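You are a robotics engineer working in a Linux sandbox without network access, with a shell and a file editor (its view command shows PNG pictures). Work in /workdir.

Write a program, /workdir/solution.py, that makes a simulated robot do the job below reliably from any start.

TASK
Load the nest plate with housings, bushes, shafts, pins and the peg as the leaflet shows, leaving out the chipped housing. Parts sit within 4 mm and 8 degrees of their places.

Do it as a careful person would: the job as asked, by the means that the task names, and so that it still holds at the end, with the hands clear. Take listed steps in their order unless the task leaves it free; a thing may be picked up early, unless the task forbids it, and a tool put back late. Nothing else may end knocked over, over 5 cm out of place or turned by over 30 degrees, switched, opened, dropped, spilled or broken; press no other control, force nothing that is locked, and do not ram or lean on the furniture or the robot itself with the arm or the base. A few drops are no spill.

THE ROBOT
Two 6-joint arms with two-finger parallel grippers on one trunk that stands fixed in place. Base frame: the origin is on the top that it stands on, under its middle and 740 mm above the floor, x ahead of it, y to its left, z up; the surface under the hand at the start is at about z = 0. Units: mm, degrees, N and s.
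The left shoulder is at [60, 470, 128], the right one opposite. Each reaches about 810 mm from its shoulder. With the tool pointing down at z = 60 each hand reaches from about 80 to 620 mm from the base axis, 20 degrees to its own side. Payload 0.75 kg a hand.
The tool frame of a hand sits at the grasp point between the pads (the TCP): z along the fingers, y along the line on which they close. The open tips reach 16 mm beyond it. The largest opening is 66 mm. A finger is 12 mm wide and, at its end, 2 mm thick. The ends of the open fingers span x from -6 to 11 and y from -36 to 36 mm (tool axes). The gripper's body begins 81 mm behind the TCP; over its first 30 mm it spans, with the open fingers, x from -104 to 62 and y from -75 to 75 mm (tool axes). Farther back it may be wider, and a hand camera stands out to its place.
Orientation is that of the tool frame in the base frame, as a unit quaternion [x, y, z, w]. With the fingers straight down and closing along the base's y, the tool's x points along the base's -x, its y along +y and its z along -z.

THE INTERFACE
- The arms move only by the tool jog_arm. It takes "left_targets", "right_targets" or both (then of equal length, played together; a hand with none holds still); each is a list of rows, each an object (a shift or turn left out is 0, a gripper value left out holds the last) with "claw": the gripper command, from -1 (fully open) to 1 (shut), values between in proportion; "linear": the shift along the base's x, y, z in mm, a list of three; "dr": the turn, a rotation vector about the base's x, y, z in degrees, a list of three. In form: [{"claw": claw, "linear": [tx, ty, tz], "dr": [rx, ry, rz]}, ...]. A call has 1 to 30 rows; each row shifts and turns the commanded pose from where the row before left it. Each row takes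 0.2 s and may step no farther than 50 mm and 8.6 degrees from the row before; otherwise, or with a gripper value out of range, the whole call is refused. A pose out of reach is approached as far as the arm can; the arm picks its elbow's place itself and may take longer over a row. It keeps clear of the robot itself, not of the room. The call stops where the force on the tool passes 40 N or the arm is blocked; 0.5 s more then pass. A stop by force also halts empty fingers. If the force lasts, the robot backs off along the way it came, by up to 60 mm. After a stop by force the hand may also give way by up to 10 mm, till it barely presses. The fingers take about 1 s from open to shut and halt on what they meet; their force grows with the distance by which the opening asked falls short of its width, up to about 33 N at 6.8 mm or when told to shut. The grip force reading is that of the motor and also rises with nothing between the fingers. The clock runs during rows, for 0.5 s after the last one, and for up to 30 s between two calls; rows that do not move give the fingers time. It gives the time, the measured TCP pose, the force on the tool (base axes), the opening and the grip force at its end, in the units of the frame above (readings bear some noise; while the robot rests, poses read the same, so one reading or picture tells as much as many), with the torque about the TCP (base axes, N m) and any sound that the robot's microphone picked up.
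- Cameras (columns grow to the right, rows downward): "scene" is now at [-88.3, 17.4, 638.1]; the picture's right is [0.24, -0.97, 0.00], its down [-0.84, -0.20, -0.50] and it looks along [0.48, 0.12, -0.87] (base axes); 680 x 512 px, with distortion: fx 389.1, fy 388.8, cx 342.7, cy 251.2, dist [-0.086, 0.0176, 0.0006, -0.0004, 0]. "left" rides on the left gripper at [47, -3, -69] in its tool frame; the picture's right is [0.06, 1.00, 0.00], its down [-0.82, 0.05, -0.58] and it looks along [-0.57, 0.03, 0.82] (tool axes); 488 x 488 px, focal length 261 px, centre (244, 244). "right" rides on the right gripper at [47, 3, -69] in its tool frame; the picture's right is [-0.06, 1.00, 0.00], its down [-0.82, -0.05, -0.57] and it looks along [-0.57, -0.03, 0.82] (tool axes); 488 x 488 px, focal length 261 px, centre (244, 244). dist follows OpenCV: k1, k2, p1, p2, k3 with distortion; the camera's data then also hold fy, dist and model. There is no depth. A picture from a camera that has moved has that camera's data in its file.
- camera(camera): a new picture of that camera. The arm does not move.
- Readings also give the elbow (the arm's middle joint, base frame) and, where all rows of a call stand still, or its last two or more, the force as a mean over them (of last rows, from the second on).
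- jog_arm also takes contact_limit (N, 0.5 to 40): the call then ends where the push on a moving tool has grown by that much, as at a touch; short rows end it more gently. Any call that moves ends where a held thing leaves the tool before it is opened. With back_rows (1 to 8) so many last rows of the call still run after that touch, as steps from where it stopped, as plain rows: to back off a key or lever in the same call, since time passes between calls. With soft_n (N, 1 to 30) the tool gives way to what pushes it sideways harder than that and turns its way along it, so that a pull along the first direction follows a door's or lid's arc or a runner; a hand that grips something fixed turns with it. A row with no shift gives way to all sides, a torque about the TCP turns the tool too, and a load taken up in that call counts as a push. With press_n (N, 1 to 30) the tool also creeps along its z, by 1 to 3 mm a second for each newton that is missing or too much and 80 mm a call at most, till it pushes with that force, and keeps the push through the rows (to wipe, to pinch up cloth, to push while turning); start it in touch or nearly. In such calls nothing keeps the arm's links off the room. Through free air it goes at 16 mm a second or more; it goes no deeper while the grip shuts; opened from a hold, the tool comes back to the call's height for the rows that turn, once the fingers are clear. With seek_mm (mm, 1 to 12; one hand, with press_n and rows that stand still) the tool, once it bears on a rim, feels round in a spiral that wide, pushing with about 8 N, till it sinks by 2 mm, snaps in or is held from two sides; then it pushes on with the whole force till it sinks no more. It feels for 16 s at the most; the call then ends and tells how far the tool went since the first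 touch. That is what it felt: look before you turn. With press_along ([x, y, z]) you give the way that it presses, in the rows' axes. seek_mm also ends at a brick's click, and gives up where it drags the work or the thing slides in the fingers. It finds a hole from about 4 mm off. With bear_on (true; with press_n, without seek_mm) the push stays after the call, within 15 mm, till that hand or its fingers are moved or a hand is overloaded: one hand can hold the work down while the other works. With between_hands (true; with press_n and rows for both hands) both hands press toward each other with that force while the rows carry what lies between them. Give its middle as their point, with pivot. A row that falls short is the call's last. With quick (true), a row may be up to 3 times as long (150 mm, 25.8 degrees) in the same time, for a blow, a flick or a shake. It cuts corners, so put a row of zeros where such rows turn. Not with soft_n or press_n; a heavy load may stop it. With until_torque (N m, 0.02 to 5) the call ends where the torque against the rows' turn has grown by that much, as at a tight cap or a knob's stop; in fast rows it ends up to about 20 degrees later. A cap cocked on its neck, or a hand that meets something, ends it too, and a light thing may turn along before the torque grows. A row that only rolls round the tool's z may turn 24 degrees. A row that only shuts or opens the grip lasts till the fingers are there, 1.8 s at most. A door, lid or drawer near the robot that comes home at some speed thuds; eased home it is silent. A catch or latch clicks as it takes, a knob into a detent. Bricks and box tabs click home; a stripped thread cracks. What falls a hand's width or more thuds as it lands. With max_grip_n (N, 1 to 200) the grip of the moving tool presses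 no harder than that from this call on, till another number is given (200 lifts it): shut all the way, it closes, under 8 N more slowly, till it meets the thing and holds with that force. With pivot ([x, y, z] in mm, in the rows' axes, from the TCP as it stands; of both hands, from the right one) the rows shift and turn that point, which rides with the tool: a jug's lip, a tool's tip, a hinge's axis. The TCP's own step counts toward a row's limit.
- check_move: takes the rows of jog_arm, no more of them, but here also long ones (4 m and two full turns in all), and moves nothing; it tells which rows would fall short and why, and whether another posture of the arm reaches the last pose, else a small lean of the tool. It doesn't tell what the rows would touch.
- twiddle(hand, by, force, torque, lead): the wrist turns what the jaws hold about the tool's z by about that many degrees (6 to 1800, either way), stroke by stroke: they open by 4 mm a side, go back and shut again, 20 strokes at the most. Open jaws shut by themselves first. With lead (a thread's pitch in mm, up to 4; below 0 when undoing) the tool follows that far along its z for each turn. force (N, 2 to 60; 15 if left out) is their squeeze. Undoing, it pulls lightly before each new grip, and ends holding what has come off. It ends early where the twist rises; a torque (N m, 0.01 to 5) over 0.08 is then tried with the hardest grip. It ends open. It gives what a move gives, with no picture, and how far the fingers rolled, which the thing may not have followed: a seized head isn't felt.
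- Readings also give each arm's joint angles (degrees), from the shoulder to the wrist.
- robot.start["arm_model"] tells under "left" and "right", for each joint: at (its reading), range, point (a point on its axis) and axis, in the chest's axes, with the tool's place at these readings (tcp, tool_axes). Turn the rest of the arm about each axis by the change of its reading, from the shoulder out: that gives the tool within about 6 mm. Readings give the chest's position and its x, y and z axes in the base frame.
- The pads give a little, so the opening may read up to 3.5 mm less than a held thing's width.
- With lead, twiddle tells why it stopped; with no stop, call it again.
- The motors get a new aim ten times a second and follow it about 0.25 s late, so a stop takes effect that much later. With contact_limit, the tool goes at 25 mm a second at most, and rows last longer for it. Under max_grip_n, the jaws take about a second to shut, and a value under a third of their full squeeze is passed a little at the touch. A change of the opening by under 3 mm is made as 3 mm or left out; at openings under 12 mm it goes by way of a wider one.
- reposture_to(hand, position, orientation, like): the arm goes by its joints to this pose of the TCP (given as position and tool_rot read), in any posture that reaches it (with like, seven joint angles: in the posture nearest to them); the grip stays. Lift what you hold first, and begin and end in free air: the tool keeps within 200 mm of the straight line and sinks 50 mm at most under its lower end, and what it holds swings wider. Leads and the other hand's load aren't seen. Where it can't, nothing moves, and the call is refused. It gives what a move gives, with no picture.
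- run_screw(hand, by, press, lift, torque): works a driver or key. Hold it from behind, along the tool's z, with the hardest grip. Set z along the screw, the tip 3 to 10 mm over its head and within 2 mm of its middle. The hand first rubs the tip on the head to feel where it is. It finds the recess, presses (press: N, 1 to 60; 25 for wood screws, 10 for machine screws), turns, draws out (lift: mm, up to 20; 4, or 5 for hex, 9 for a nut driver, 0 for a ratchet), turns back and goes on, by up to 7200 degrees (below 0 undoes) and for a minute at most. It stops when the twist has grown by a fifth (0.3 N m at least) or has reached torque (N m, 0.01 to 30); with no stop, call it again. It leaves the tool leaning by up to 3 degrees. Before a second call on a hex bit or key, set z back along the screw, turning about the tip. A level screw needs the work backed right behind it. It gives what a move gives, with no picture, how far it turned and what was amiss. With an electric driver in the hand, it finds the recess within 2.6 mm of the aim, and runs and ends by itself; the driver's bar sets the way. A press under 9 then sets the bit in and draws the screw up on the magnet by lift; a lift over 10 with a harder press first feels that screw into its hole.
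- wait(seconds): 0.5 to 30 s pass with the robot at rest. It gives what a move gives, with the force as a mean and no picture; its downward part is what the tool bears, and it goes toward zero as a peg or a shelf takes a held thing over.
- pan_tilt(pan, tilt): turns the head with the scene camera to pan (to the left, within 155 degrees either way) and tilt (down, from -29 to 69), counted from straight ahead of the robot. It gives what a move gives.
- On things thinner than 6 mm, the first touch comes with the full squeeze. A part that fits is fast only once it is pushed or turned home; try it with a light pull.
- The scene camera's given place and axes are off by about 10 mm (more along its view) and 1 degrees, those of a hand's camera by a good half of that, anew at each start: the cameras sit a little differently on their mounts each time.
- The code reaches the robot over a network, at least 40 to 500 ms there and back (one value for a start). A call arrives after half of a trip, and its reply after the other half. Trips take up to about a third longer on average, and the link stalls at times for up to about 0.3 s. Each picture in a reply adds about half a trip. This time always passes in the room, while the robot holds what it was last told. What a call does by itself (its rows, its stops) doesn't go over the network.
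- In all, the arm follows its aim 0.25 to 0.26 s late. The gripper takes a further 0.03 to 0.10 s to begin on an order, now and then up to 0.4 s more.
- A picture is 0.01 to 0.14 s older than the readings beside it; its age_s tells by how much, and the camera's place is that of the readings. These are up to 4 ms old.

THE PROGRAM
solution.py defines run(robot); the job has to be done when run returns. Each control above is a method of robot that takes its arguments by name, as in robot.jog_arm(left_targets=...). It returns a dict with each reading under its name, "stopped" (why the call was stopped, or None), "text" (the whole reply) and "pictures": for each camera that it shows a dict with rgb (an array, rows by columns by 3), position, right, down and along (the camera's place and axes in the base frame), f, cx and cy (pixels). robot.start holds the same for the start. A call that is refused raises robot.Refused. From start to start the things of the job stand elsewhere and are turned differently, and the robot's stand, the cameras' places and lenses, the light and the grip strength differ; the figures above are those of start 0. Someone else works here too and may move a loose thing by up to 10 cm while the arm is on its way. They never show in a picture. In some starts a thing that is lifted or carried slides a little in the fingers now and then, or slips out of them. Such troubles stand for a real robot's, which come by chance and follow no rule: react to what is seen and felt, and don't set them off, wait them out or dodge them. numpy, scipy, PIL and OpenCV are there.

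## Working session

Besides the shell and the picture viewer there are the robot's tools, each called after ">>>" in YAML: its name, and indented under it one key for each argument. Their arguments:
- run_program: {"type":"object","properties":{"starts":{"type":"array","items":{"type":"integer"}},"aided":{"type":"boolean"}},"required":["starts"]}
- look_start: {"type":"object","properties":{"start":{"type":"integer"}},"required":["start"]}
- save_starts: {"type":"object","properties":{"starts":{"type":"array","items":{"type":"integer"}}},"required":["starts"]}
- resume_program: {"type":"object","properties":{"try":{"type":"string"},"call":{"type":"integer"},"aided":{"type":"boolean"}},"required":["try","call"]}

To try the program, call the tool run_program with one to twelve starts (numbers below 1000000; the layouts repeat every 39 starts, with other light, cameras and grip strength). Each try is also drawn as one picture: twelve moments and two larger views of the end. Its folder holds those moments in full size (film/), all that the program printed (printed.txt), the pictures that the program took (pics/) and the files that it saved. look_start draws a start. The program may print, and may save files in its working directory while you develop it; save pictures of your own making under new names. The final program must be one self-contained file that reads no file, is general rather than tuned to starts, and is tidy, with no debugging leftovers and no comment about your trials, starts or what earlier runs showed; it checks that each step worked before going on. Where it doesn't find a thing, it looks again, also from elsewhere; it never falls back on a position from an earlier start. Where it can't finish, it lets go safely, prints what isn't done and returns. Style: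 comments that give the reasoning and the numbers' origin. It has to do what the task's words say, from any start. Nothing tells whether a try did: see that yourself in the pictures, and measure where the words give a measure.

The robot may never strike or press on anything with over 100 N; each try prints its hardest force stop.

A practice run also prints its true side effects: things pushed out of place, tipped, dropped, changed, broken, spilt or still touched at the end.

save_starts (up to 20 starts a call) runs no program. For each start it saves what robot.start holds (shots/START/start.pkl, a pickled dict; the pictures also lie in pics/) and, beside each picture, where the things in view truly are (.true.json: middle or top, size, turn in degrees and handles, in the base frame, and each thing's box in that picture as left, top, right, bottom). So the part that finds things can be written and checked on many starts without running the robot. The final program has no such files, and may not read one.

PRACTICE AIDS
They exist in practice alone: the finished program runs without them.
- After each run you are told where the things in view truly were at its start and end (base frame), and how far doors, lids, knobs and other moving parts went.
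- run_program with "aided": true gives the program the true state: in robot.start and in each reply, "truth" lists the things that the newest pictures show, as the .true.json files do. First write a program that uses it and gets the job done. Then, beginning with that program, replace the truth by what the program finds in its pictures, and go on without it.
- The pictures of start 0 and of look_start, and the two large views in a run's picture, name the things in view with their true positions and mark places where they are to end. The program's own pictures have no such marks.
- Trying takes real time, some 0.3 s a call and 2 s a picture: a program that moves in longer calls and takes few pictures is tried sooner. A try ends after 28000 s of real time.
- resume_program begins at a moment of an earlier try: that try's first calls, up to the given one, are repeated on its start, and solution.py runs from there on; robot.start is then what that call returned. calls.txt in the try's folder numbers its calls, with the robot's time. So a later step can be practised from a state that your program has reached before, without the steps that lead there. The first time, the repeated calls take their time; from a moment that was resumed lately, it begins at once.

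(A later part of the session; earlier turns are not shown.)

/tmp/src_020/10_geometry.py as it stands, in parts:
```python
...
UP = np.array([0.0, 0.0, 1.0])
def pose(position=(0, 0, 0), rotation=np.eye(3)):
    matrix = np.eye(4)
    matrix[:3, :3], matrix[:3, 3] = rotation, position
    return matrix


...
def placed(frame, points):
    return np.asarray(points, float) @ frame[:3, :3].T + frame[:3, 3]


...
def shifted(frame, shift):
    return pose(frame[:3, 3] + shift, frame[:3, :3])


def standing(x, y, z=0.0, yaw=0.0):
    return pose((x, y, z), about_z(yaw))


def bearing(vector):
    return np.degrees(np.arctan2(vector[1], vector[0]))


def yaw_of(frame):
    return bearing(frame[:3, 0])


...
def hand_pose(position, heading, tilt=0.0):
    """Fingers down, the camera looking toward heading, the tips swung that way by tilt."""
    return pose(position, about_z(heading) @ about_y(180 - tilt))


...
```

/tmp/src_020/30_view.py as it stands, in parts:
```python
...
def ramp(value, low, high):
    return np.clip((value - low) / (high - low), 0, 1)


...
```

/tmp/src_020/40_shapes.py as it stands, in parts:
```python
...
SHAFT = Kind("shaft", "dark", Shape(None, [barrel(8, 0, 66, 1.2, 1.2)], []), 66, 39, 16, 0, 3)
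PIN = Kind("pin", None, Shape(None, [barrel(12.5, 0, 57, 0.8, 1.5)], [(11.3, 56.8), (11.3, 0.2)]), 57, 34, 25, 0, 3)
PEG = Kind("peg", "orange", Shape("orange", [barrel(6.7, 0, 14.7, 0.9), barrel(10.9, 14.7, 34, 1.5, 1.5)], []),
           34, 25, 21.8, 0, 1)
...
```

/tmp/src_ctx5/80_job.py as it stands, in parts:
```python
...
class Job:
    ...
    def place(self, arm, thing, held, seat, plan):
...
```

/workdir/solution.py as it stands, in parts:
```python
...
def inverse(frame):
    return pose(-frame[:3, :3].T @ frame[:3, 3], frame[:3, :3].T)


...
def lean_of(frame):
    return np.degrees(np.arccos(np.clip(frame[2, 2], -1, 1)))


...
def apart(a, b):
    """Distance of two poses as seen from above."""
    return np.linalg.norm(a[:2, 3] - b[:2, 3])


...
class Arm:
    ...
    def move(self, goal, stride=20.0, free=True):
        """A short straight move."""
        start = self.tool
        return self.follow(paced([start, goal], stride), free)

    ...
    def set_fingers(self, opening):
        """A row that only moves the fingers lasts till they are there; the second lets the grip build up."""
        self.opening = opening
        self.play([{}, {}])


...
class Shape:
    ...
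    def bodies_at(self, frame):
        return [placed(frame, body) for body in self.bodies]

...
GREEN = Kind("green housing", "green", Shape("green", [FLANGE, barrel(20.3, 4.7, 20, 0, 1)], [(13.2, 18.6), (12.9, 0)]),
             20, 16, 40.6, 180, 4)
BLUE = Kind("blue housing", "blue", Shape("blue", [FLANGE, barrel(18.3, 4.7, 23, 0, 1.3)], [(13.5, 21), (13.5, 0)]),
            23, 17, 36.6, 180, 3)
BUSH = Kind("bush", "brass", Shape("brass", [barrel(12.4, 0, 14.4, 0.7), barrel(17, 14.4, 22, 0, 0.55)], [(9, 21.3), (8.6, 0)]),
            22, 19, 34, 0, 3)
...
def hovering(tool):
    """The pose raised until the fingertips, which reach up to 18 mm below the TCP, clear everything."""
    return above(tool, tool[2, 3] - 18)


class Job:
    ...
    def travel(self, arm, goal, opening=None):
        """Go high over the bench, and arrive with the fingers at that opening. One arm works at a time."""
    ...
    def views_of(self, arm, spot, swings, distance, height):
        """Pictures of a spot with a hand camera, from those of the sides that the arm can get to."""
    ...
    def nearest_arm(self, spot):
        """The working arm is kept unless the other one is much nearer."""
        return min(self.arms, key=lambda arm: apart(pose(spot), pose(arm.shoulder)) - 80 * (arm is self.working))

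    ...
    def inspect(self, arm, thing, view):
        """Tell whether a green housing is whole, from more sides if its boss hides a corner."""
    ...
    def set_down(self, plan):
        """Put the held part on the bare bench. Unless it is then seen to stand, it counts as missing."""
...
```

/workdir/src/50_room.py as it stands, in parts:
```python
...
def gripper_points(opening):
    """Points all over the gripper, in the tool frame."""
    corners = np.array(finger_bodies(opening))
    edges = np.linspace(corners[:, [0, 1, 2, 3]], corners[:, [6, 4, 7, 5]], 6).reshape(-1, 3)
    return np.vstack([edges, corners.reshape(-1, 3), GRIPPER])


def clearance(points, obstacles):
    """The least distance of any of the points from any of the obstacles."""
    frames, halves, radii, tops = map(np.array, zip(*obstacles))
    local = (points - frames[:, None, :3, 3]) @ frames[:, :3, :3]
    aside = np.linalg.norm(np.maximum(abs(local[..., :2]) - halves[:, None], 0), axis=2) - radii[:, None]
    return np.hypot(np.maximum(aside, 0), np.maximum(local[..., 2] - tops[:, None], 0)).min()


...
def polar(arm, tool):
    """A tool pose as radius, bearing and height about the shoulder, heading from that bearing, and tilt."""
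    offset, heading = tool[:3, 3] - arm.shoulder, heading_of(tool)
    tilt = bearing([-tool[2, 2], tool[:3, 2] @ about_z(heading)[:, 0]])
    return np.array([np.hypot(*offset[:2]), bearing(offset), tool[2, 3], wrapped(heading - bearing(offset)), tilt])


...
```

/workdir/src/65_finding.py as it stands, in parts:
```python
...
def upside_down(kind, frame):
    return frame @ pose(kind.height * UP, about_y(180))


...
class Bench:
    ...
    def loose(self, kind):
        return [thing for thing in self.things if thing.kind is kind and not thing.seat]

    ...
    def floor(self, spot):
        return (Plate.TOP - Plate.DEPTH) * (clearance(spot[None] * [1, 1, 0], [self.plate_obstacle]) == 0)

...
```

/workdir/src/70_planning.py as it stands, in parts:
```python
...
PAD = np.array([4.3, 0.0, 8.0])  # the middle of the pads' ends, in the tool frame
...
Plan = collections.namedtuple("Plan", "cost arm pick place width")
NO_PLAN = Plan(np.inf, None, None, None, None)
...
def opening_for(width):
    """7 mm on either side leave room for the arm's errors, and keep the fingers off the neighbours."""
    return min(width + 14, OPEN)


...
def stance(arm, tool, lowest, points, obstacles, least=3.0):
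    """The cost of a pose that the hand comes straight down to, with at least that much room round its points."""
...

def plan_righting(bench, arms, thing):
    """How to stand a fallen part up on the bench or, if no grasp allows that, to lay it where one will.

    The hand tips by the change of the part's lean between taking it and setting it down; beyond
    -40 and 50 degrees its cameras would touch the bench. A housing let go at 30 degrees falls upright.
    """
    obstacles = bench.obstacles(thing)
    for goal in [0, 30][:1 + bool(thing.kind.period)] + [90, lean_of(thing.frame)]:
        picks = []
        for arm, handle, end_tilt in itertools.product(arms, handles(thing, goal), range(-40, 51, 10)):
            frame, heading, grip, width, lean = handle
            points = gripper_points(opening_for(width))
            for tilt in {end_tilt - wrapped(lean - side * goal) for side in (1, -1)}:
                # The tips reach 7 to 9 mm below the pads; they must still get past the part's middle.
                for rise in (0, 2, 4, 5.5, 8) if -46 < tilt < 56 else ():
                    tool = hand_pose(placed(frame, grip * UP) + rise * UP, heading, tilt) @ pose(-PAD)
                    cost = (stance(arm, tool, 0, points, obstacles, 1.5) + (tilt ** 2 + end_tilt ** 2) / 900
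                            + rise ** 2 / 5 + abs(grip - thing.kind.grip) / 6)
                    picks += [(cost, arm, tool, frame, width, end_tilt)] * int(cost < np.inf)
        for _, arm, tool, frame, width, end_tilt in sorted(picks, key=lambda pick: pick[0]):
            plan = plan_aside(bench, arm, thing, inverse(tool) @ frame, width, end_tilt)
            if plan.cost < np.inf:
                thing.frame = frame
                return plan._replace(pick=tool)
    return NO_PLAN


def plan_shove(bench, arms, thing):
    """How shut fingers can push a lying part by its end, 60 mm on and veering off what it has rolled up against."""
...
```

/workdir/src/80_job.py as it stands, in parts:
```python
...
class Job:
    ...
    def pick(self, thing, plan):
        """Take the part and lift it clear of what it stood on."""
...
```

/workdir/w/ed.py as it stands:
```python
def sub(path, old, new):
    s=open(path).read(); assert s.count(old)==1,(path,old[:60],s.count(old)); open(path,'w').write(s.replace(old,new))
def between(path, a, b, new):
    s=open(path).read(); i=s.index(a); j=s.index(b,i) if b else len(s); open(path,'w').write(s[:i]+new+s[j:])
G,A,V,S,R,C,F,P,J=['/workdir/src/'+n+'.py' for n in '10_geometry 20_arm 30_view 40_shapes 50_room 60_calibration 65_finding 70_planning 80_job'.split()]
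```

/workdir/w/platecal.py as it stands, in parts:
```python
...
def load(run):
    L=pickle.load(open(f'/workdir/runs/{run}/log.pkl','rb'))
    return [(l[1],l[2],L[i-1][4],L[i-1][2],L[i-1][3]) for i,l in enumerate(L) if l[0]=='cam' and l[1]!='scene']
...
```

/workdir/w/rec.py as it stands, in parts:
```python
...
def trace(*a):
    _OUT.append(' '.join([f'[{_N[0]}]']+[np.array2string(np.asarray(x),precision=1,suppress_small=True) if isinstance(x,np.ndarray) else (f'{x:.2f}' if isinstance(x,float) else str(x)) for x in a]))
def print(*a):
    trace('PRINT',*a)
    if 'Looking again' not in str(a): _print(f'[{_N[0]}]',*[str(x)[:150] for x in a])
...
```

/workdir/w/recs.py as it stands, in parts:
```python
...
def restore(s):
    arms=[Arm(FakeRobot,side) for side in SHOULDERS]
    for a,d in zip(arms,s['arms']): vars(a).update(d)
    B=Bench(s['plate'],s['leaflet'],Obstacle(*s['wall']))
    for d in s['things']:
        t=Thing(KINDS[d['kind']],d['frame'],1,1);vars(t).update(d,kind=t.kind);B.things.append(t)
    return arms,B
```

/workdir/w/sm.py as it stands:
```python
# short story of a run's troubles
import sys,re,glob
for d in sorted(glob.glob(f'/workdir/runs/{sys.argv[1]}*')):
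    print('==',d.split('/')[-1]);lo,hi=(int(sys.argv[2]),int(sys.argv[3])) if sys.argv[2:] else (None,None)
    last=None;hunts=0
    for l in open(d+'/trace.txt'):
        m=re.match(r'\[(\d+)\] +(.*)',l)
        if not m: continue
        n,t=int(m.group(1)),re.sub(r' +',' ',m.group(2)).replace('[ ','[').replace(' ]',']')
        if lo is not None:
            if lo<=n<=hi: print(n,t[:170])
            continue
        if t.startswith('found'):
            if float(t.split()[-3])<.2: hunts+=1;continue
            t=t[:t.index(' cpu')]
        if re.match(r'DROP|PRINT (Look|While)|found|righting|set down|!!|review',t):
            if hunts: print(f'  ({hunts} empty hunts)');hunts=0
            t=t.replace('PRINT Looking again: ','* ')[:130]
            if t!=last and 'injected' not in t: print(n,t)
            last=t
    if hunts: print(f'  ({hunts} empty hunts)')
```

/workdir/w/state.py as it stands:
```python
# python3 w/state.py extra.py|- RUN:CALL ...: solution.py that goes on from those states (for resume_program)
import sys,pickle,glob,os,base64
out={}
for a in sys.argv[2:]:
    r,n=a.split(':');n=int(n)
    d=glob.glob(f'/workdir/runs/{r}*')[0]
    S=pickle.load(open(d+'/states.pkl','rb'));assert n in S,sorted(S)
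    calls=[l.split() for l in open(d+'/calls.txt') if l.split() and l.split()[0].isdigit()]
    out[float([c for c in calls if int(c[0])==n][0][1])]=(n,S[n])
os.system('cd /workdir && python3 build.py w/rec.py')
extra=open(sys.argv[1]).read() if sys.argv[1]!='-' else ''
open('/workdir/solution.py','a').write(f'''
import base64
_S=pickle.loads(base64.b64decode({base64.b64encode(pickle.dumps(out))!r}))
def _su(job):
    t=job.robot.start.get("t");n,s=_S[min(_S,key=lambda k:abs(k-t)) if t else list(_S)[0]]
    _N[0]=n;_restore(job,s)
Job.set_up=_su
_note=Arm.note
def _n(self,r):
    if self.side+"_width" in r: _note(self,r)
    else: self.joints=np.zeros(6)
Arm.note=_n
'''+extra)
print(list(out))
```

```bash
cd /workdir; python3 w/sm.py 023; python3 w/sm.py 022 | head -50
```

```text
== 023_start87
344 found [153.8 -392.3 11.1] lean 179.50 0.76
350 found [155.2 -391.8 11.3] lean 179.00 0.82
357 review 3
357 righting bush 0.01 right [128.9 39.8 18.3 6.3 -11.5] [375.5 43.4 18.5 1.6 -10.]
376 set down [-0.2 0. -23.4] 179.41 0.82
382 found [330.1 -212.6 11.8] lean 177.31 0.91
382 righting bush 2.80 right [378. 42.6 14.9 -55.5 -41.3] [383.8 24.8 25.2 -99.8 50.]
399 set down [0. 0. -15.] 86.53 0.00
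405 found [405. -307.7 15.] lean 71.27 0.91
405 righting bush 2.45 right [378.8 23. 23.5 -98.6 -21.3] [431.1 20.9 27.4 -125.9 50.]
422 set down [1.6 1.9 1.1] 0.56 0.00
428 found [457.4 -321.6 11.] lean 0.00 0.83
608 * a peg may be standing on its head.
614 found [336.1 -141.5 17.] lean 0.00 0.99
646 review 3
== 022_start83
424 righting by shove shaft 2.57 right [262.8 35.5 19. -40.1 0.] [56.2 20.9 0.]
437 found [322.9 -326.5 8.2] lean 89.65 0.83
443 found [323.3 -325.4 8.4] lean 90.65 0.80
449 review 3
456 righting by shove shaft 3.29 right [346.4 25.1 19. 14.5 0.] [-51.8 30.3 0.]
470 found [319.7 -325.6 8.5] lean 89.11 0.83
476 found [319.7 -326.4 13.9] lean 79.03 0.73
482 review 3
489 righting by shove shaft 3.51 right [340.4 24.8 19. -72.1 0.] [-53.3 27.5 0.]
503 found [316.4 -325.1 8.5] lean 90.96 0.83
509 found [316. -325. 8.2] lean 90.30 0.86
515 review 3
522 righting by shove shaft 2.21 right [262.4 35.5 19. -39.8 0.] [56.2 21.1 0.]
536 found [321.1 -326.3 8.1] lean 89.84 0.81
542 found [321.7 -325.3 8.3] lean 89.52 0.82
548 review 3
555 righting by shove shaft 3.67 right [345.1 25.3 19. 14.6 0.] [-51.9 30.2 0.]
569 found [318.9 -325.7 8.5] lean 89.13 0.82
575 found [318.2 -325.4 8.1] lean 89.83 0.84
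581 review 3
588 righting by shove shaft 3.39 right [264.1 35.2 19. -39.8 0.] [56.3 20.9 0.]
605 found [320.9 -327.3 18.2] lean 89.38 0.75
611 found [321.1 -325.5 8.2] lean 89.68 0.83
617 review 3
624 righting by shove shaft 3.70 right [344.7 25.4 19. 15.1 0.] [-52.2 29.6 0.]
638 found [317.2 -325.5 8.7] lean 88.77 0.82
644 found [317. -325.4 8.1] lean 89.77 0.81
650 review 3
657 righting by shove shaft 3.44 right [263.1 35.3 19. -39.8 0.] [56.2 21. 0.]
671 found [317.5 -326.8 14.3] lean 101.71 0.70
677 found [317.3 -325.2 8.1] lean 89.88 0.81
683 review 3
690 righting by shove shaft 3.31 right [263.5 35.3 19. -39.8 0.] [56.2 20.9 0.]
```

```bash
cd /workdir && cat > /tmp/e.py <<'E'
exec(open('/workdir/w/ed.py').read())
between(P,'def plan_shove(bench, arms, thing):',None,'''def plan_shove(bench, arms, thing):
    """How shut fingers can push a lying part by its end, along what it has rolled up against and a little off it."""
    obstacles, points, body, plans = bench.obstacles(thing), gripper_points(0), np.vstack(thing.bodies), [NO_PLAN]
    level = max(body[:, 2].min(), bench.floor(thing.middle))
    for end, veer in itertools.product((thing.frame, upside_down(thing.kind, thing.frame)), (-10, 0, 10)):
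        # Tilted by 25 degrees with the tips leading, the fingers meet the end 5 mm up, after 5 mm of the way.
        way = standing(*end[:2, 3], level + 14, bearing(end[:3, 2]) + veer)
        shift = 70 * way[:3, 0]
        rooms = np.array([clearance(body + share * shift + UP, obstacles) for share in (0.5, 1, 2)])
        for arm, aside, (turn, tilt) in itertools.product(arms, (-3, -1.5, 0, 1.5, 3), ((0, 25), (180, -25))):
            start = hand_pose(placed(way, [-13, aside, 0]), yaw_of(way) + turn, tilt) @ pose(-PAD)
            cost = np.mean([stance(arm, shifted(start, share * shift), 0, points, obstacles, 0) for share in (0, 0.5, 1)])
            if rooms[:2].all():
                plans.append(Plan(cost + sum(ramp(rooms, 30, 0)) * 4 + (aside / 2) ** 2, arm, start, shifted(start, shift), 0))
    return min(plans, key=lambda plan: plan.cost)
''')
E
python3 /tmp/e.py; cat > /tmp/a.py <<'E'
exec(open('/workdir/w/recs.py').read())
import time
np.set_printoptions(precision=1,suppress=True,linewidth=200)
S=pickle.load(open('/workdir/runs/022_start83/states.pkl','rb'))
for n in (424,456,489,522):
    arms,B=restore(S[n])
    t=[t for t in B.loose(SHAFT) if t.astray][0]
    p=plan_shove(B,arms,t);print(p.cost,t.middle,t.frame[:3,2],end=' ')
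    if p.arm: print(placed(p.pick,[4.3,0,15.5]),p.place[:3,3]-p.pick[:3,3],polar(p.arm,p.pick),placed(p.pick,gripper_points(0))[:,2].min(),clearance(placed(p.pick,gripper_points(0)),B.obstacles(t)))
E
OMP_NUM_THREADS=1 python3 /tmp/a.py; cat > /tmp/x.py <<'E'
_td=Job.to_do
Job.to_do=lambda self:[x for x in _td(self) if x[0] not in (PIN,PEG)]
_sh=Job.shove;_c=[0]
def _s(self,*a):
    _c[0]+=1
    if _c[0]>3: raise KeyboardInterrupt
    return _sh(self,*a)
Job.shove=_s
E
sed -i 's/KeyboardInterrupt/ValueError("enough")/' /tmp/x.py; python3 w/state.py /tmp/x.py 020_start83:371
```

```text
12.689461409923972 [ 316.2 -324.8    6.5] [ 1.  -0.1  0. ] [ 359.  -328.5    7.2] [-67.7  17.6   0. ] [338.9  24.2  19.4 -38.8 -25. ] 4.962814809999417 2.920286056129848
12.066388259150443 [ 323.3 -325.4    8.4] [-1.   0.1 -0. ] [ 366.  -329.7    7.2] [-67.5  18.6   0. ] [344.7  23.5  19.4 -38.9 -25. ] 4.962814809999417 3.760804572247835
12.90429205545021 [ 319.7 -326.4   13.9] [-1.   0.   0.2] [ 361.9 -328.4    7.2] [-68.4  14.9   0. ] [341.9  24.1  19.4 -36.4 -25. ] 4.962814809999417 4.494720341380614
12.685816233914085 [ 316.  -325.     8.2] [-1.   0.1 -0. ] [ 358.8 -328.5    7.2] [-67.8  17.4   0. ] [338.7  24.2  19.4 -38.6 -25. ] 4.962814809999417 2.6572190797828106
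[650.9]
```

>>> resume_program:
  try: "020_start83"
  call: 371
  aided: true

```text
start 83: the program ran to its end; ended at 919 s after 139 calls; force stops 0; side effects: none; picture: runs/024_start83/film.png
truly, at the start (base frame, mm): printed housing middle [323.0, 174.0, 10.0], turned 76.0 degrees; printed housing middle [555.0, 332.0, 12.0], turned -47.0 degrees; flanged bush middle [283.0, -259.0, 11.0], turned -12.0 degrees; steel shaft middle [295.0, -361.0, 38.0], turned -94.0 degrees; thick pin middle [377.0, -279.0, 29.0], turned -155.0 degrees; printed housing middle [415.0, 346.0, 10.0], turned -165.0 degrees; printed housing middle [327.0, 445.0, 12.0], turned 62.0 degrees; flanged bush middle [524.0, -502.0, 11.0], turned 10.0 degrees; steel shaft middle [291.0, -417.0, 38.0], turned -94.0 degrees; thick pin middle [98.0, -291.0, 29.0], turned -80.0 degrees; printed housing middle [208.0, 431.0, 10.0], turned -83.0 degrees; printed housing middle [137.0, 269.0, 12.0], turned -112.0 degrees; flanged bush middle [494.0, -240.0, 11.0], turned -17.0 degrees; steel shaft middle [287.0, -472.0, 38.0], turned -94.0 degrees; thick pin middle [657.0, -393.0, 29.0], turned -150.0 degrees; ready peg middle [453.0, 19.0, 17.0], turned 43.0 degrees
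truly, at the end (base frame, mm): printed housing middle [369.0, -108.0, 24.0], turned 90.0 degrees; printed housing middle [283.0, -108.0, 26.0], turned -90.0 degrees; flanged bush middle [370.0, -108.0, 31.0], turned -65.0 degrees; steel shaft middle [284.0, -23.0, 47.0], turned -80.0 degrees; thick pin middle [377.0, -279.0, 29.0], turned -155.0 degrees; printed housing middle [283.0, -23.0, 24.0], turned 90.0 degrees; printed housing middle [283.0, 61.0, 26.0], turned -90.0 degrees; flanged bush middle [283.0, -23.0, 31.0], turned 71.0 degrees; steel shaft middle [370.0, -108.0, 47.0], turned -35.0 degrees; thick pin middle [98.0, -291.0, 29.0], turned -80.0 degrees; printed housing middle [369.0, 63.0, 24.0], turned -90.0 degrees; printed housing middle [368.0, -23.0, 26.0], turned -90.0 degrees; flanged bush middle [369.0, 64.0, 31.0], turned 13.0 degrees; steel shaft middle [369.0, 64.0, 47.0], turned 160.0 degrees; thick pin middle [657.0, -393.0, 29.0], turned -150.0 degrees; ready peg middle [453.0, 19.0, 17.0], turned 43.0 degrees
[510] The plate is loaded.
```

```bash
cd /workdir; python3 w/sm.py 024 | head -50
```

```text
== 024_start83
424 righting by shove shaft 12.65 right [338.9 24.2 19.4 -38.8 -25.] [-67.7 17.6 0.]
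439 found [268.4 -323.1 8.] lean 89.95 0.89
445 review 3
452 righting shaft 0.06 right [233.9 38.9 24.5 -38.6 50.] [327.1 36.5 59.4 -21.5 -40.]
472 set down [-0. -0.2 -2.7] 0.65 0.95
502 review 3
```

```bash
cd /workdir && cat > w/mkcraft.py <<'E'
s=open('/workdir/src/70_planning.py').read()
f=s[s.index('def plan_righting('):s.index('def plan_shove(')]
import re
f=f.replace('def plan_righting(bench, arms, thing)','def _plan_tip(bench, arms, thing, goals)')
f=re.sub(r'for goal in .*:\n','for goal in goals:\n',f,count=1)
open('/workdir/w/craft.py','w').write(f+'''
# dev only: stage awkward poses
_STAGES={GREEN:['lay'],BLUE:['lay','flip'],BUSH:['wall'],SHAFT:['wall'],PIN:['wall'],PEG:['wall']}
_mo=Job.move_one
def _m(self,things):
    global free_spots,plan_aside
    kind=things[0].kind;B=self.bench
    if not _STAGES[kind]: return _mo(self,things)
    stage=_STAGES[kind][0]
    ok=[t for t in things if t.whole and (lean_of(t.frame)>45)==(stage=='flip')]
    if not ok and kind is GREEN:
        t=min(things,key=lambda t:apart(t.frame,B.plate));arm=self.nearest_arm(t.middle)
        self.inspect(arm,t,self.views_of(arm,t.middle,[0],30,120)[0]);return
    _STAGES[kind].pop(0)
    keep=plan_aside
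    def at_wall(bench,arm,thing,held,width,tilt):
        plans=[NO_PLAN]
        for y in (-20,-60,20,60,-100):
            for heading in (90,-90):
                tool=hand_pose((0,0,0),heading+yaw_of(B.plate),tilt);body=np.vstack(kind.shape.bodies_at(tool@held))
                spot=placed(B.plate,[-89.7-kind.width/2-26,y,-16])
                tool=shifted(tool,spot-np.r_[body[:,:2].mean(0),body[:,2].min()])
                plans.append(Plan(stance(arm,tool,0,gripper_points(opening_for(width)),bench.obstacles(thing))+abs(y+20)/50,arm,None,tool,width))
        return min(plans,key=lambda p:p.cost)
    if stage=='wall': plan_aside=at_wall
    try: plans=[(_plan_tip(B,self.arms,t,[180 if stage=='flip' else 90]),t) for t in ok]
    finally: plan_aside=keep
    plans=[p for p in plans if p[0].arm]
    if not plans: trace('DROP stage impossible',kind.name,stage);return
    plan,t=min(plans,key=lambda p:p[0].cost);arm=plan.arm
    trace('DROP stage',kind.name,stage,t.middle)
    self.pick(t,plan);self.set_down(plan)
    if stage=='wall':
        y=placed(inverse(B.plate),t.middle)[1];h=yaw_of(B.plate)
        a,b=(hand_pose(placed(B.plate,[x,y,-16+13]),h,0)@pose(-PAD) for x in (-89.7-kind.width-26-30,-89.7-kind.width-8))
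        if stance(arm,a,0,gripper_points(0),B.obstacles())<np.inf:
            self.travel(arm,hovering(a),8);arm.set_fingers(0);arm.move(a);arm.move(b,2,free=False);arm.move(a,5);arm.move(hovering(a))
        else: trace('DROP no push')
Job.move_one=_m
''')
E
python3 w/mkcraft.py && python3 build.py w/rec.py w/craft.py && python3 -c "import ast;ast.parse(open('/workdir/solution.py').read())"
```

```text
(no output)
```

>>> run_program:
  starts: [122,151,156,120]
  aided: true

```text
start 122: the program ran to its end; ended at 1998 s after 907 calls; force stops 0; side effects: none; picture: runs/025_start122/film.png
truly, at the start (base frame, mm): printed housing middle [323.0, 174.0, 10.0], turned 76.0 degrees; printed housing middle [555.0, 332.0, 12.0], turned -47.0 degrees; flanged bush middle [283.0, -259.0, 11.0], turned -12.0 degrees; steel shaft middle [295.0, -361.0, 38.0], turned -94.0 degrees; thick pin middle [377.0, -279.0, 29.0], turned -155.0 degrees; printed housing middle [415.0, 346.0, 10.0], turned -165.0 degrees; printed housing middle [327.0, 445.0, 12.0], turned 62.0 degrees; flanged bush middle [524.0, -502.0, 11.0], turned 10.0 degrees; steel shaft middle [291.0, -417.0, 38.0], turned -94.0 degrees; thick pin middle [98.0, -291.0, 29.0], turned -80.0 degrees; printed housing middle [208.0, 431.0, 10.0], turned -83.0 degrees; printed housing middle [137.0, 269.0, 12.0], turned -112.0 degrees; flanged bush middle [494.0, -240.0, 11.0], turned -17.0 degrees; steel shaft middle [287.0, -472.0, 38.0], turned -94.0 degrees; thick pin middle [657.0, -393.0, 29.0], turned -150.0 degrees; ready peg middle [453.0, 19.0, 17.0], turned 43.0 degrees
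truly, at the end (base frame, mm): printed housing middle [368.0, 63.0, 24.0], turned -90.0 degrees; printed housing middle [283.0, -107.0, 26.0], turned -90.0 degrees; flanged bush middle [368.0, -107.0, 31.0], turned 2.0 degrees; steel shaft middle [368.0, 64.0, 47.0], turned -65.0 degrees; thick pin middle [281.0, 61.0, 43.0], turned -94.0 degrees; printed housing middle [281.0, -24.0, 24.0], turned 90.0 degrees; printed housing middle [281.0, 62.0, 26.0], turned 90.0 degrees; flanged bush middle [368.0, 64.0, 31.0], turned 1.0 degrees; steel shaft middle [281.0, -25.0, 47.0], turned -80.0 degrees; thick pin middle [284.0, -107.0, 43.0], turned -111.0 degrees; printed housing middle [368.0, -108.0, 24.0], turned 90.0 degrees; printed housing middle [369.0, -24.0, 26.0], turned -90.0 degrees; flanged bush middle [281.0, -25.0, 31.0], turned 60.0 degrees; steel shaft middle [368.0, -107.0, 47.0], turned -49.0 degrees; thick pin middle [370.0, -24.0, 43.0], turned -106.0 degrees; ready peg middle [368.0, -182.0, 35.0], turned -5.0 degrees
[907] The plate is loaded.

start 151: the program ran to its end; ended at 708 s after 330 calls; force stops 0; side effects: none; picture: runs/025_start151/film.png
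truly, at the start (base frame, mm): printed housing middle [323.0, 513.0, 10.0], turned 106.0 degrees; printed housing middle [353.0, 172.0, 12.0], turned 84.0 degrees; flanged bush middle [422.0, -277.0, 11.0], turned 177.0 degrees; steel shaft middle [293.0, -281.0, 38.0], turned -91.0 degrees; thick pin middle [180.0, -173.0, 29.0], turned -12.0 degrees; printed housing middle [181.0, 151.0, 10.0], turned -24.0 degrees; printed housing middle [511.0, -90.0, 12.0], turned 9.0 degrees; flanged bush middle [527.0, -220.0, 11.0], turned 29.0 degrees; steel shaft middle [291.0, -337.0, 38.0], turned -91.0 degrees; thick pin middle [205.0, -433.0, 29.0], turned 118.0 degrees; printed housing middle [590.0, 372.0, 10.0], turned -84.0 degrees; printed housing middle [202.0, 266.0, 12.0], turned -155.0 degrees; flanged bush middle [92.0, -331.0, 11.0], turned 93.0 degrees; steel shaft middle [290.0, -393.0, 38.0], turned -91.0 degrees; thick pin middle [205.0, -325.0, 29.0], turned 151.0 degrees; ready peg middle [423.0, -461.0, 17.0], turned 133.0 degrees
truly, at the end (base frame, mm): printed housing middle [367.0, 63.0, 24.0], turned 91.0 degrees; printed housing middle [353.0, 172.0, 12.0], turned 84.0 degrees; flanged bush middle [422.0, -277.0, 11.0], turned 177.0 degrees; steel shaft middle [293.0, -281.0, 38.0], turned -91.0 degrees; thick pin middle [180.0, -173.0, 29.0], turned -12.0 degrees; printed housing middle [117.0, 169.0, 10.0], turned -18.0 degrees; printed housing middle [511.0, -90.0, 12.0], turned 9.0 degrees; flanged bush middle [527.0, -220.0, 11.0], turned 29.0 degrees; steel shaft middle [291.0, -337.0, 38.0], turned -91.0 degrees; thick pin middle [205.0, -433.0, 29.0], turned 118.0 degrees; printed housing middle [281.0, -23.0, 24.0], turned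 -90.0 degrees; printed housing middle [202.0, 266.0, 12.0], turned -155.0 degrees; flanged bush middle [92.0, -331.0, 11.0], turned 93.0 degrees; steel shaft middle [290.0, -393.0, 38.0], turned -91.0 degrees; thick pin middle [205.0, -325.0, 29.0], turned 151.0 degrees; ready peg middle [423.0, -461.0, 17.0], turned 133.0 degrees
[330] Not done: no green housing is seated in A3.
[330] Not done: no blue housing is seated in A2.
[330] Not done: no blue housing is seated in B1.
[330] Not done: no blue housing is seated in B3.
[330] Not done: no bush is seated in A1.
[330] Not done: no bush is seated in A3.
[330] Not done: no bush is seated in B2.
[330] Not done: no shaft is seated in A1.
[330] Not done: no shaft is seated in A3.
[330] Not done: no shaft is seated in B2.
[330] Not done: no pin is seated in A2.
[330] Not done: no pin is seated in B1.
[330] Not done: no pin is seated in B3.
[330] Not done: no peg is seated in READY.

start 156: the program ran to its end; ended at 1352 s after 705 calls; force stops 0; side effects: none; picture: runs/025_start156/film.png
truly, at the start (base frame, mm): printed housing middle [150.0, 164.0, 10.0], turned -85.0 degrees; printed housing middle [142.0, 308.0, 12.0], turned -177.0 degrees; flanged bush middle [398.0, -336.0, 11.0], turned -54.0 degrees; steel shaft middle [280.0, -134.0, 38.0], turned -88.0 degrees; thick pin middle [143.0, -186.0, 29.0], turned 103.0 degrees; printed housing middle [217.0, 497.0, 10.0], turned -12.0 degrees; printed housing middle [297.0, 577.0, 12.0], turned -9.0 degrees; flanged bush middle [515.0, 100.0, 11.0], turned 11.0 degrees; steel shaft middle [282.0, -190.0, 38.0], turned -88.0 degrees; thick pin middle [468.0, -8.0, 29.0], turned -134.0 degrees; printed housing middle [422.0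, 501.0, 10.0], turned 55.0 degrees; printed housing middle [484.0, 201.0, 12.0], turned -175.0 degrees; flanged bush middle [373.0, -58.0, 11.0], turned 105.0 degrees; steel shaft middle [284.0, -246.0, 38.0], turned -88.0 degrees; thick pin middle [431.0, 45.0, 29.0], turned -13.0 degrees; ready peg middle [192.0, -57.0, 17.0], turned 63.0 degrees
truly, at the end (base frame, mm): printed housing middle [369.0, 93.0, 24.0], turned -90.0 degrees; printed housing middle [283.0, 261.0, 26.0], turned -90.0 degrees; flanged bush middle [369.0, 94.0, 31.0], turned 6.0 degrees; steel shaft middle [366.0, 261.0, 47.0], turned -42.0 degrees; thick pin middle [283.0, 260.0, 43.0], turned 11.0 degrees; printed housing middle [367.0, 261.0, 24.0], turned -90.0 degrees; printed housing middle [369.0, 177.0, 26.0], turned -90.0 degrees; flanged bush middle [366.0, 262.0, 31.0], turned 24.0 degrees; steel shaft middle [283.0, 177.0, 47.0], turned -13.0 degrees; thick pin middle [283.0, 92.0, 43.0], turned -119.0 degrees; printed housing middle [282.0, 177.0, 24.0], turned -89.0 degrees; printed housing middle [282.0, 92.0, 26.0], turned 92.0 degrees; flanged bush middle [283.0, 177.0, 31.0], turned 159.0 degrees; steel shaft middle [369.0, 94.0, 47.0], turned -74.0 degrees; thick pin middle [369.0, 177.0, 43.0], turned -58.0 degrees; ready peg middle [368.0, 17.0, 35.0], turned -151.0 degrees
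[705] The plate is loaded.

start 120: the program ran to its end; ended at 1650 s after 868 calls; force stops 0; side effects: none; picture: runs/025_start120/film.png
truly, at the start (base frame, mm): printed housing middle [469.0, 387.0, 10.0], turned -98.0 degrees; printed housing middle [231.0, 326.0, 12.0], turned 50.0 degrees; flanged bush middle [465.0, 44.0, 11.0], turned -46.0 degrees; steel shaft middle [294.0, -195.0, 38.0], turned -83.0 degrees; thick pin middle [163.0, 57.0, 29.0], turned -107.0 degrees; printed housing middle [471.0, 179.0, 10.0], turned 173.0 degrees; printed housing middle [124.0, 289.0, 12.0], turned -150.0 degrees; flanged bush middle [161.0, -348.0, 11.0], turned 133.0 degrees; steel shaft middle [301.0, -250.0, 38.0], turned -83.0 degrees; thick pin middle [449.0, -113.0, 29.0], turned -117.0 degrees; printed housing middle [85.0, 157.0, 10.0], turned 84.0 degrees; printed housing middle [352.0, 342.0, 12.0], turned 172.0 degrees; flanged bush middle [551.0, -302.0, 11.0], turned -73.0 degrees; steel shaft middle [308.0, -306.0, 38.0], turned -83.0 degrees; thick pin middle [218.0, -248.0, 29.0], turned 68.0 degrees; ready peg middle [132.0, -186.0, 17.0], turned -5.0 degrees
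truly, at the end (base frame, mm): printed housing middle [367.0, 161.0, 24.0], turned -90.0 degrees; printed housing middle [283.0, 161.0, 26.0], turned 90.0 degrees; flanged bush middle [284.0, 78.0, 31.0], turned -61.0 degrees; steel shaft middle [367.0, 161.0, 47.0], turned -22.0 degrees; thick pin middle [368.0, 78.0, 43.0], turned -76.0 degrees; printed housing middle [283.0, 78.0, 24.0], turned -90.0 degrees; printed housing middle [368.0, 78.0, 26.0], turned -90.0 degrees; flanged bush middle [367.0, 161.0, 31.0], turned -145.0 degrees; steel shaft middle [284.0, 78.0, 47.0], turned -67.0 degrees; thick pin middle [283.0, 161.0, 43.0], turned 72.0 degrees; printed housing middle [369.0, -8.0, 24.0], turned 90.0 degrees; printed housing middle [283.0, -8.0, 26.0], turned 90.0 degrees; flanged bush middle [369.0, -8.0, 31.0], turned -27.0 degrees; steel shaft middle [369.0, -8.0, 47.0], turned -53.0 degrees; thick pin middle [284.0, -8.0, 43.0], turned 84.0 degrees; ready peg middle [368.0, -82.0, 35.0], turned 170.0 degrees
[868] The plate is loaded.
```

```bash
cd /workdir; python3 w/sm.py 025 | grep -v "review" | cut -c1-110 | awk '/^==/{c=0} c++<62'
```

```text
== 025_start120
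38 DROP stage green housing lay [473.3 186.1 10.]
55 set down [2.5 0.2 -32.1] 90.29 0.23
61 found [463.6 185.7 21.9] lean 104.96 0.87
61 righting green housing 3.01 left [493.6 -35.2 29.3 -90.9 -25.] [230.1 -9.4 22.4 99.4 50.]
79 set down [0.3 7.5 -11.3] 29.54 0.88
85 found [288.2 443.7 10.] lean 0.00 0.89
87 * a chipped housing stays where it is.
157 DROP stage blue housing lay [352.3 347.1 11.6]
174 set down [1.9 -0.8 -34.3] 91.58 0.25
181 found [441.3 401.6 11.7] lean 179.38 0.95
181 DROP stage blue housing flip [441.3 401.6 11.7]
198 set down [5.7 -0.3 -23.1] 179.77 0.19
204 found [472.9 440. 11.6] lean 179.78 0.96
204 righting blue housing 2.66 left [413.4 -3. 24.1 93.6 -40.1] [440.9 -5.3 32.3 95.3 50.]
221 set down [-0.2 -1.7 -23.5] 88.62 0.06
227 found [497.3 447.5 20.8] lean 107.31 0.88
227 righting blue housing 2.49 left [438. -3.1 28.6 93.9 -27.3] [403.4 -1. 22.4 121. 50.]
244 set down [-5.3 9.4 -12.5] 30.82 0.93
251 found [455.4 469.6 11.5] lean 0.00 0.95
321 DROP stage bush wall [167.8 -346.4 11.]
339 set down [-0.7 -0.3 -15.8] 89.02 0.17
352 found [219.3 32.7 15.] lean 71.53 0.90
352 righting bush 0.00 right [528.9 72.2 23.6 -57.3 10.] [397.3 75.4 23.6 -0.4 10.]
369 set down [3.6 -0.3 -8.7] 54.41 0.43
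375 found [154.7 -85.4 15.1] lean 70.97 0.99
375 righting bush 2.44 right [395.9 73.9 22.3 -89.4 -31.] [439.8 77.2 27.9 117.8 40.]
393 set down [-1.5 -0.4 -0.8] 0.43 0.78
462 DROP stage impossible shaft wall
531 set down [0.3 0.3 -0.4] 0.49 1.00
562 DROP stage pin wall [454.1 -106.2 28.5]
580 set down [0.3 -0.7 -10.9] 88.29 0.03
593 found [225.4 101.7 12.7] lean 89.52 0.74
593 righting pin 0.01 left [404.7 -65.4 21.4 68.2 10.] [333.9 -78.8 21.4 3.8 10.]
610 set down [-1.2 1. -9.9] 88.79 -0.09
616 found [121.5 145.1 12.6] lean 89.87 0.47
622 found [123.2 147. 16.3] lean 81.83 0.56
622 righting pin 2.94 left [328. -76.6 23.6 93.9 -31.8] [322. -77.1 42.7 92.1 50.]
639 set down [-3.3 -0.9 0.5] 0.08 0.85
665 * a pin is not where it was.
671 found [135.3 156.9 28.5] lean 0.00 0.53
721 DROP stage peg wall [137.6 -184.1 17.]
738 set down [1.3 -0.7 -11.] 91.01 0.07
752 found [227.8 62.7 11.4] lean 91.81 0.90
752 righting peg 0.01 left [441.6 -67.3 20. 67.9 10.] [423. -77.4 20. 2.4 10.]
769 set down [-6. -5. -11.6] 92.87 0.11
775 found [151. 57. 11.7] lean 93.01 0.97
775 righting peg 0.56 right [533. 80.6 19.5 -65.1 3.] [422. 77.4 18.9 72.6 0.]
793 set down [-1.8 1.4 -9.7] 90.35 0.01
799 found [148.4 -53.8 11.2] lean 91.05 0.97
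799 righting peg 2.66 right [420.5 75.9 14.2 -106.2 -41.1] [418.2 80.9 33.4 129.1 50.]
818 set down [-0.2 -0.1 -0.1] 0.20 0.30
824 found [123.9 -57.6 17.] lean 0.00 1.00
== 025_start122
38 DROP stage green housing lay [322.5 173.9 10.]
55 set down [-1.1 3.1 -26.4] 91.14 0.13
62 found [343.8 188.3 22.1] lean 102.79 0.99
62 righting green housing 2.38 left [400.2 -44.8 28.2 -42.2 -32.8] [402.8 -45.5 22.8 120.5 40.]
80 set down [-1.9 -3. -13.5] 33.34 0.01
87 found [346.3 187.9 10.] lean 0.00 0.90
134 * a chipped housing stays where it is.
164 DROP stage blue housing lay [555.7 329.4 11.6]
182 set down [-0.2 0. -32.4] 90.48 0.01
189 found [461.4 333.2 20.7] lean 108.13 0.97
189 DROP stage blue housing flip [461.4 333.2 20.7]
206 set down [0. 0. -23.2] 179.90 0.00
213 found [476.1 340.9 11.6] lean 179.71 0.98
213 righting blue housing 2.68 left [440.4 -18.2 24.1 -56.2 -40.] [416.9 -15.4 32.3 105.4 50.]
231 set down [0. 0. -24.] 89.75 0.00
238 found [460.7 378.9 20.9] lean 106.95 0.85
238 righting blue housing 2.53 left [411.3 -13. 28.7 103.9 -26.9] [428.1 -15.7 22.4 120.7 50.]
255 set down [0. 0. -13.] 31.19 0.00
262 found [466.9 361.2 11.5] lean 0.00 0.96
329 DROP stage bush wall [523.3 -505.3 11.]
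348 set down [-0.5 -3.4 -18.5] 94.28 0.10
361 found [215.8 -30.6 15.1] lean 72.01 0.90
361 righting bush 0.00 left [525. -72.4 23.7 75.7 10.] [392.7 -78.1 23.7 3.1 10.]
380 set down [-4.5 -1.5 -8.4] 54.61 0.25
386 found [145.8 86. 15.] lean 71.54 0.98
386 righting bush 0.80 left [393.5 -77.7 24.8 91.7 -8.5] [403.9 -75.1 25.6 75.1 10.]
403 set down [-5.2 0.1 -18.6] 91.09 0.35
409 found [174.8 78.1 15.1] lean 71.12 0.94
409 righting bush 2.64 left [404.4 -75.6 23.6 -105.1 -21.1] [383.7 -73.1 27.4 148.1 50.]
428 set down [0. 0. -0.6] 0.67 0.00
435 found [172.2 102.9 11.] lean 0.00 0.88
512 DROP stage impossible shaft wall
588 DROP stage pin wall [370.8 -280.7 28.5]
605 set down [0. 0. -12.9] 89.95 0.00
618 found [220.6 -38. 12.8] lean 89.33 0.80
618 righting pin 0.01 right [189.4 79. 42. 4.9 0.] [369.9 74.6 42. 0.4 0.]
635 set down [0.6 -0.1 -1.3] 0.24 0.83
635 righting pin 0.00 left [533.7 -72.2 21.4 72.1 10.] [392.7 -78.1 21.4 3.1 10.]
653 set down [0.5 -1.6 -10.9] 88.81 -0.10
659 found [140.6 87. 12.7] lean 89.51 0.65
659 righting pin 2.76 left [390.9 -76.1 18. 90.9 -40.5] [419.5 -80.8 42.4 -129.2 50.]
678 set down [1.9 -0.6 0.6] 0.15 0.66
760 DROP stage peg wall [450.9 19.3 17.]
779 set down [2.6 -7.9 -11.2] 89.44 0.08
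792 found [221.4 -45.4 11.] lean 90.28 0.94
792 righting peg 0.01 right [455.3 68.9 19.6 -68.7 10.] [352. 72.8 19.6 2.2 10.]
809 set down [7. 0.5 -11.6] 91.21 0.13
815 found [165.2 -135. 11.4] lean 92.02 0.98
815 righting peg 0.01 right [351.8 70.5 19. -86. -2.] [369.2 73.7 18.9 1.3 0.]
832 set down [-3.5 2.9 -10.8] 90.30 0.06
838 found [158.8 -128.5 11.] lean 90.42 0.96
838 righting peg 2.54 right [372. 73.9 16.2 0.5 -40.4] [393.1 78.8 33.4 116.2 50.]
855 set down [0.7 -0.3 -0.2] 0.25 0.00
861 found [131.8 -85.5 17.] lean 0.00 1.00
== 025_start151
38 DROP stage green housing lay [182.3 151.2 10.]
41 * a green housing has gone from under the hand.
48 found [118.6 168.9 10.] lean 0.00 0.93
54 found [119.1 168.2 10.] lean 0.00 0.90
56 * a chipped housing stays where it is.
111 * the right hand has no free way.
165 righting green housing 0.00 left [309.6 -78.2 23.9 5. 0.] [389.5 -74.8 23.8 -0.2 0.]
169 * a green housing has gone from under the hand.
176 found [118.7 168.5 10.] lean 0.00 0.92
189 * a chipped housing stays where it is.
  (16 empty hunts)
== 025_start156
36 DROP stage green housing lay [146. 162.5 10.]
43 * the fingers missed a green housing.
50 found [137.8 162.2 10.] lean 0.00 0.91
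97 * a chipped housing stays where it is.
120 DROP stage blue housing lay [480.5 196.7 11.5]
137 set down [-2.7 0.6 -25.] 91.31 0.21
144 found [473.5 296.5 20.6] lean 108.08 0.97
144 DROP stage blue housing flip [473.5 296.5 20.6]
162 set down [-0.5 -0.2 -22.8] 179.60 0.17
168 found [549.2 394.5 11.7] lean 179.46 0.96
168 righting blue housing 2.75 left [495.9 -7.8 24.3 83.3 -39.5] [478.5 -1.1 32.3 -103.9 50.]
186 set down [0. 0. -23.5] 91.14 0.00
192 found [533.9 444.7 20.6] lean 108.61 0.94
192 righting blue housing 2.69 left [474.8 -2.9 28.5 -101.4 -28.6] [443.3 0.7 22.4 -120.7 50.]
210 set down [-5.6 -7.3 -12.] 30.44 0.00
216 found [497.3 467.3 11.5] lean 0.00 0.93
287 DROP stage bush wall [366.8 -63.3 11.]
306 set down [0.1 -0.4 -17.5] 97.67 0.19
306 DROP no push
313 found [185.8 202.1 15.1] lean 71.05 0.99
313 righting bush 2.47 left [309.7 -66.2 22.3 -26.7 -31.1] [432.4 -77.7 27.9 -117.3 40.]
330 set down [-1.5 1. -1.] 0.24 0.03
336 found [149.4 45.7 11.] lean 0.00 0.93
408 DROP stage impossible shaft wall
481 set down [0.3 -0.3 0.2] 0.44 1.00
506 DROP stage pin wall [135.8 -185.7 28.5]
524 set down [0.6 3. -12.2] 87.98 -0.07
524 DROP no push
531 found [192.8 198.9 12.6] lean 89.83 0.68
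531 righting pin 2.68 left [314.5 -65. 15.9 -25. -40.2] [412.9 -76.1 42.4 -133.9 50.]
548 set down [0.7 -0. 0.1] 0.29 0.63
624 DROP stage peg wall [185.4 -59.1 17.]
641 set down [-1.1 -2.4 -11.9] 92.39 0.03
641 DROP no push
648 found [197.2 234.9 11.6] lean 92.59 0.99
648 righting peg 2.70 left [286.8 -61.4 16.2 -28.1 -42.6] [364.7 -74. 33.3 149. 50.]
666 set down [0.8 0.3 -0.3] 0.30 0.00
673 found [158.8 126.7 17.] lean 0.00 1.00
```

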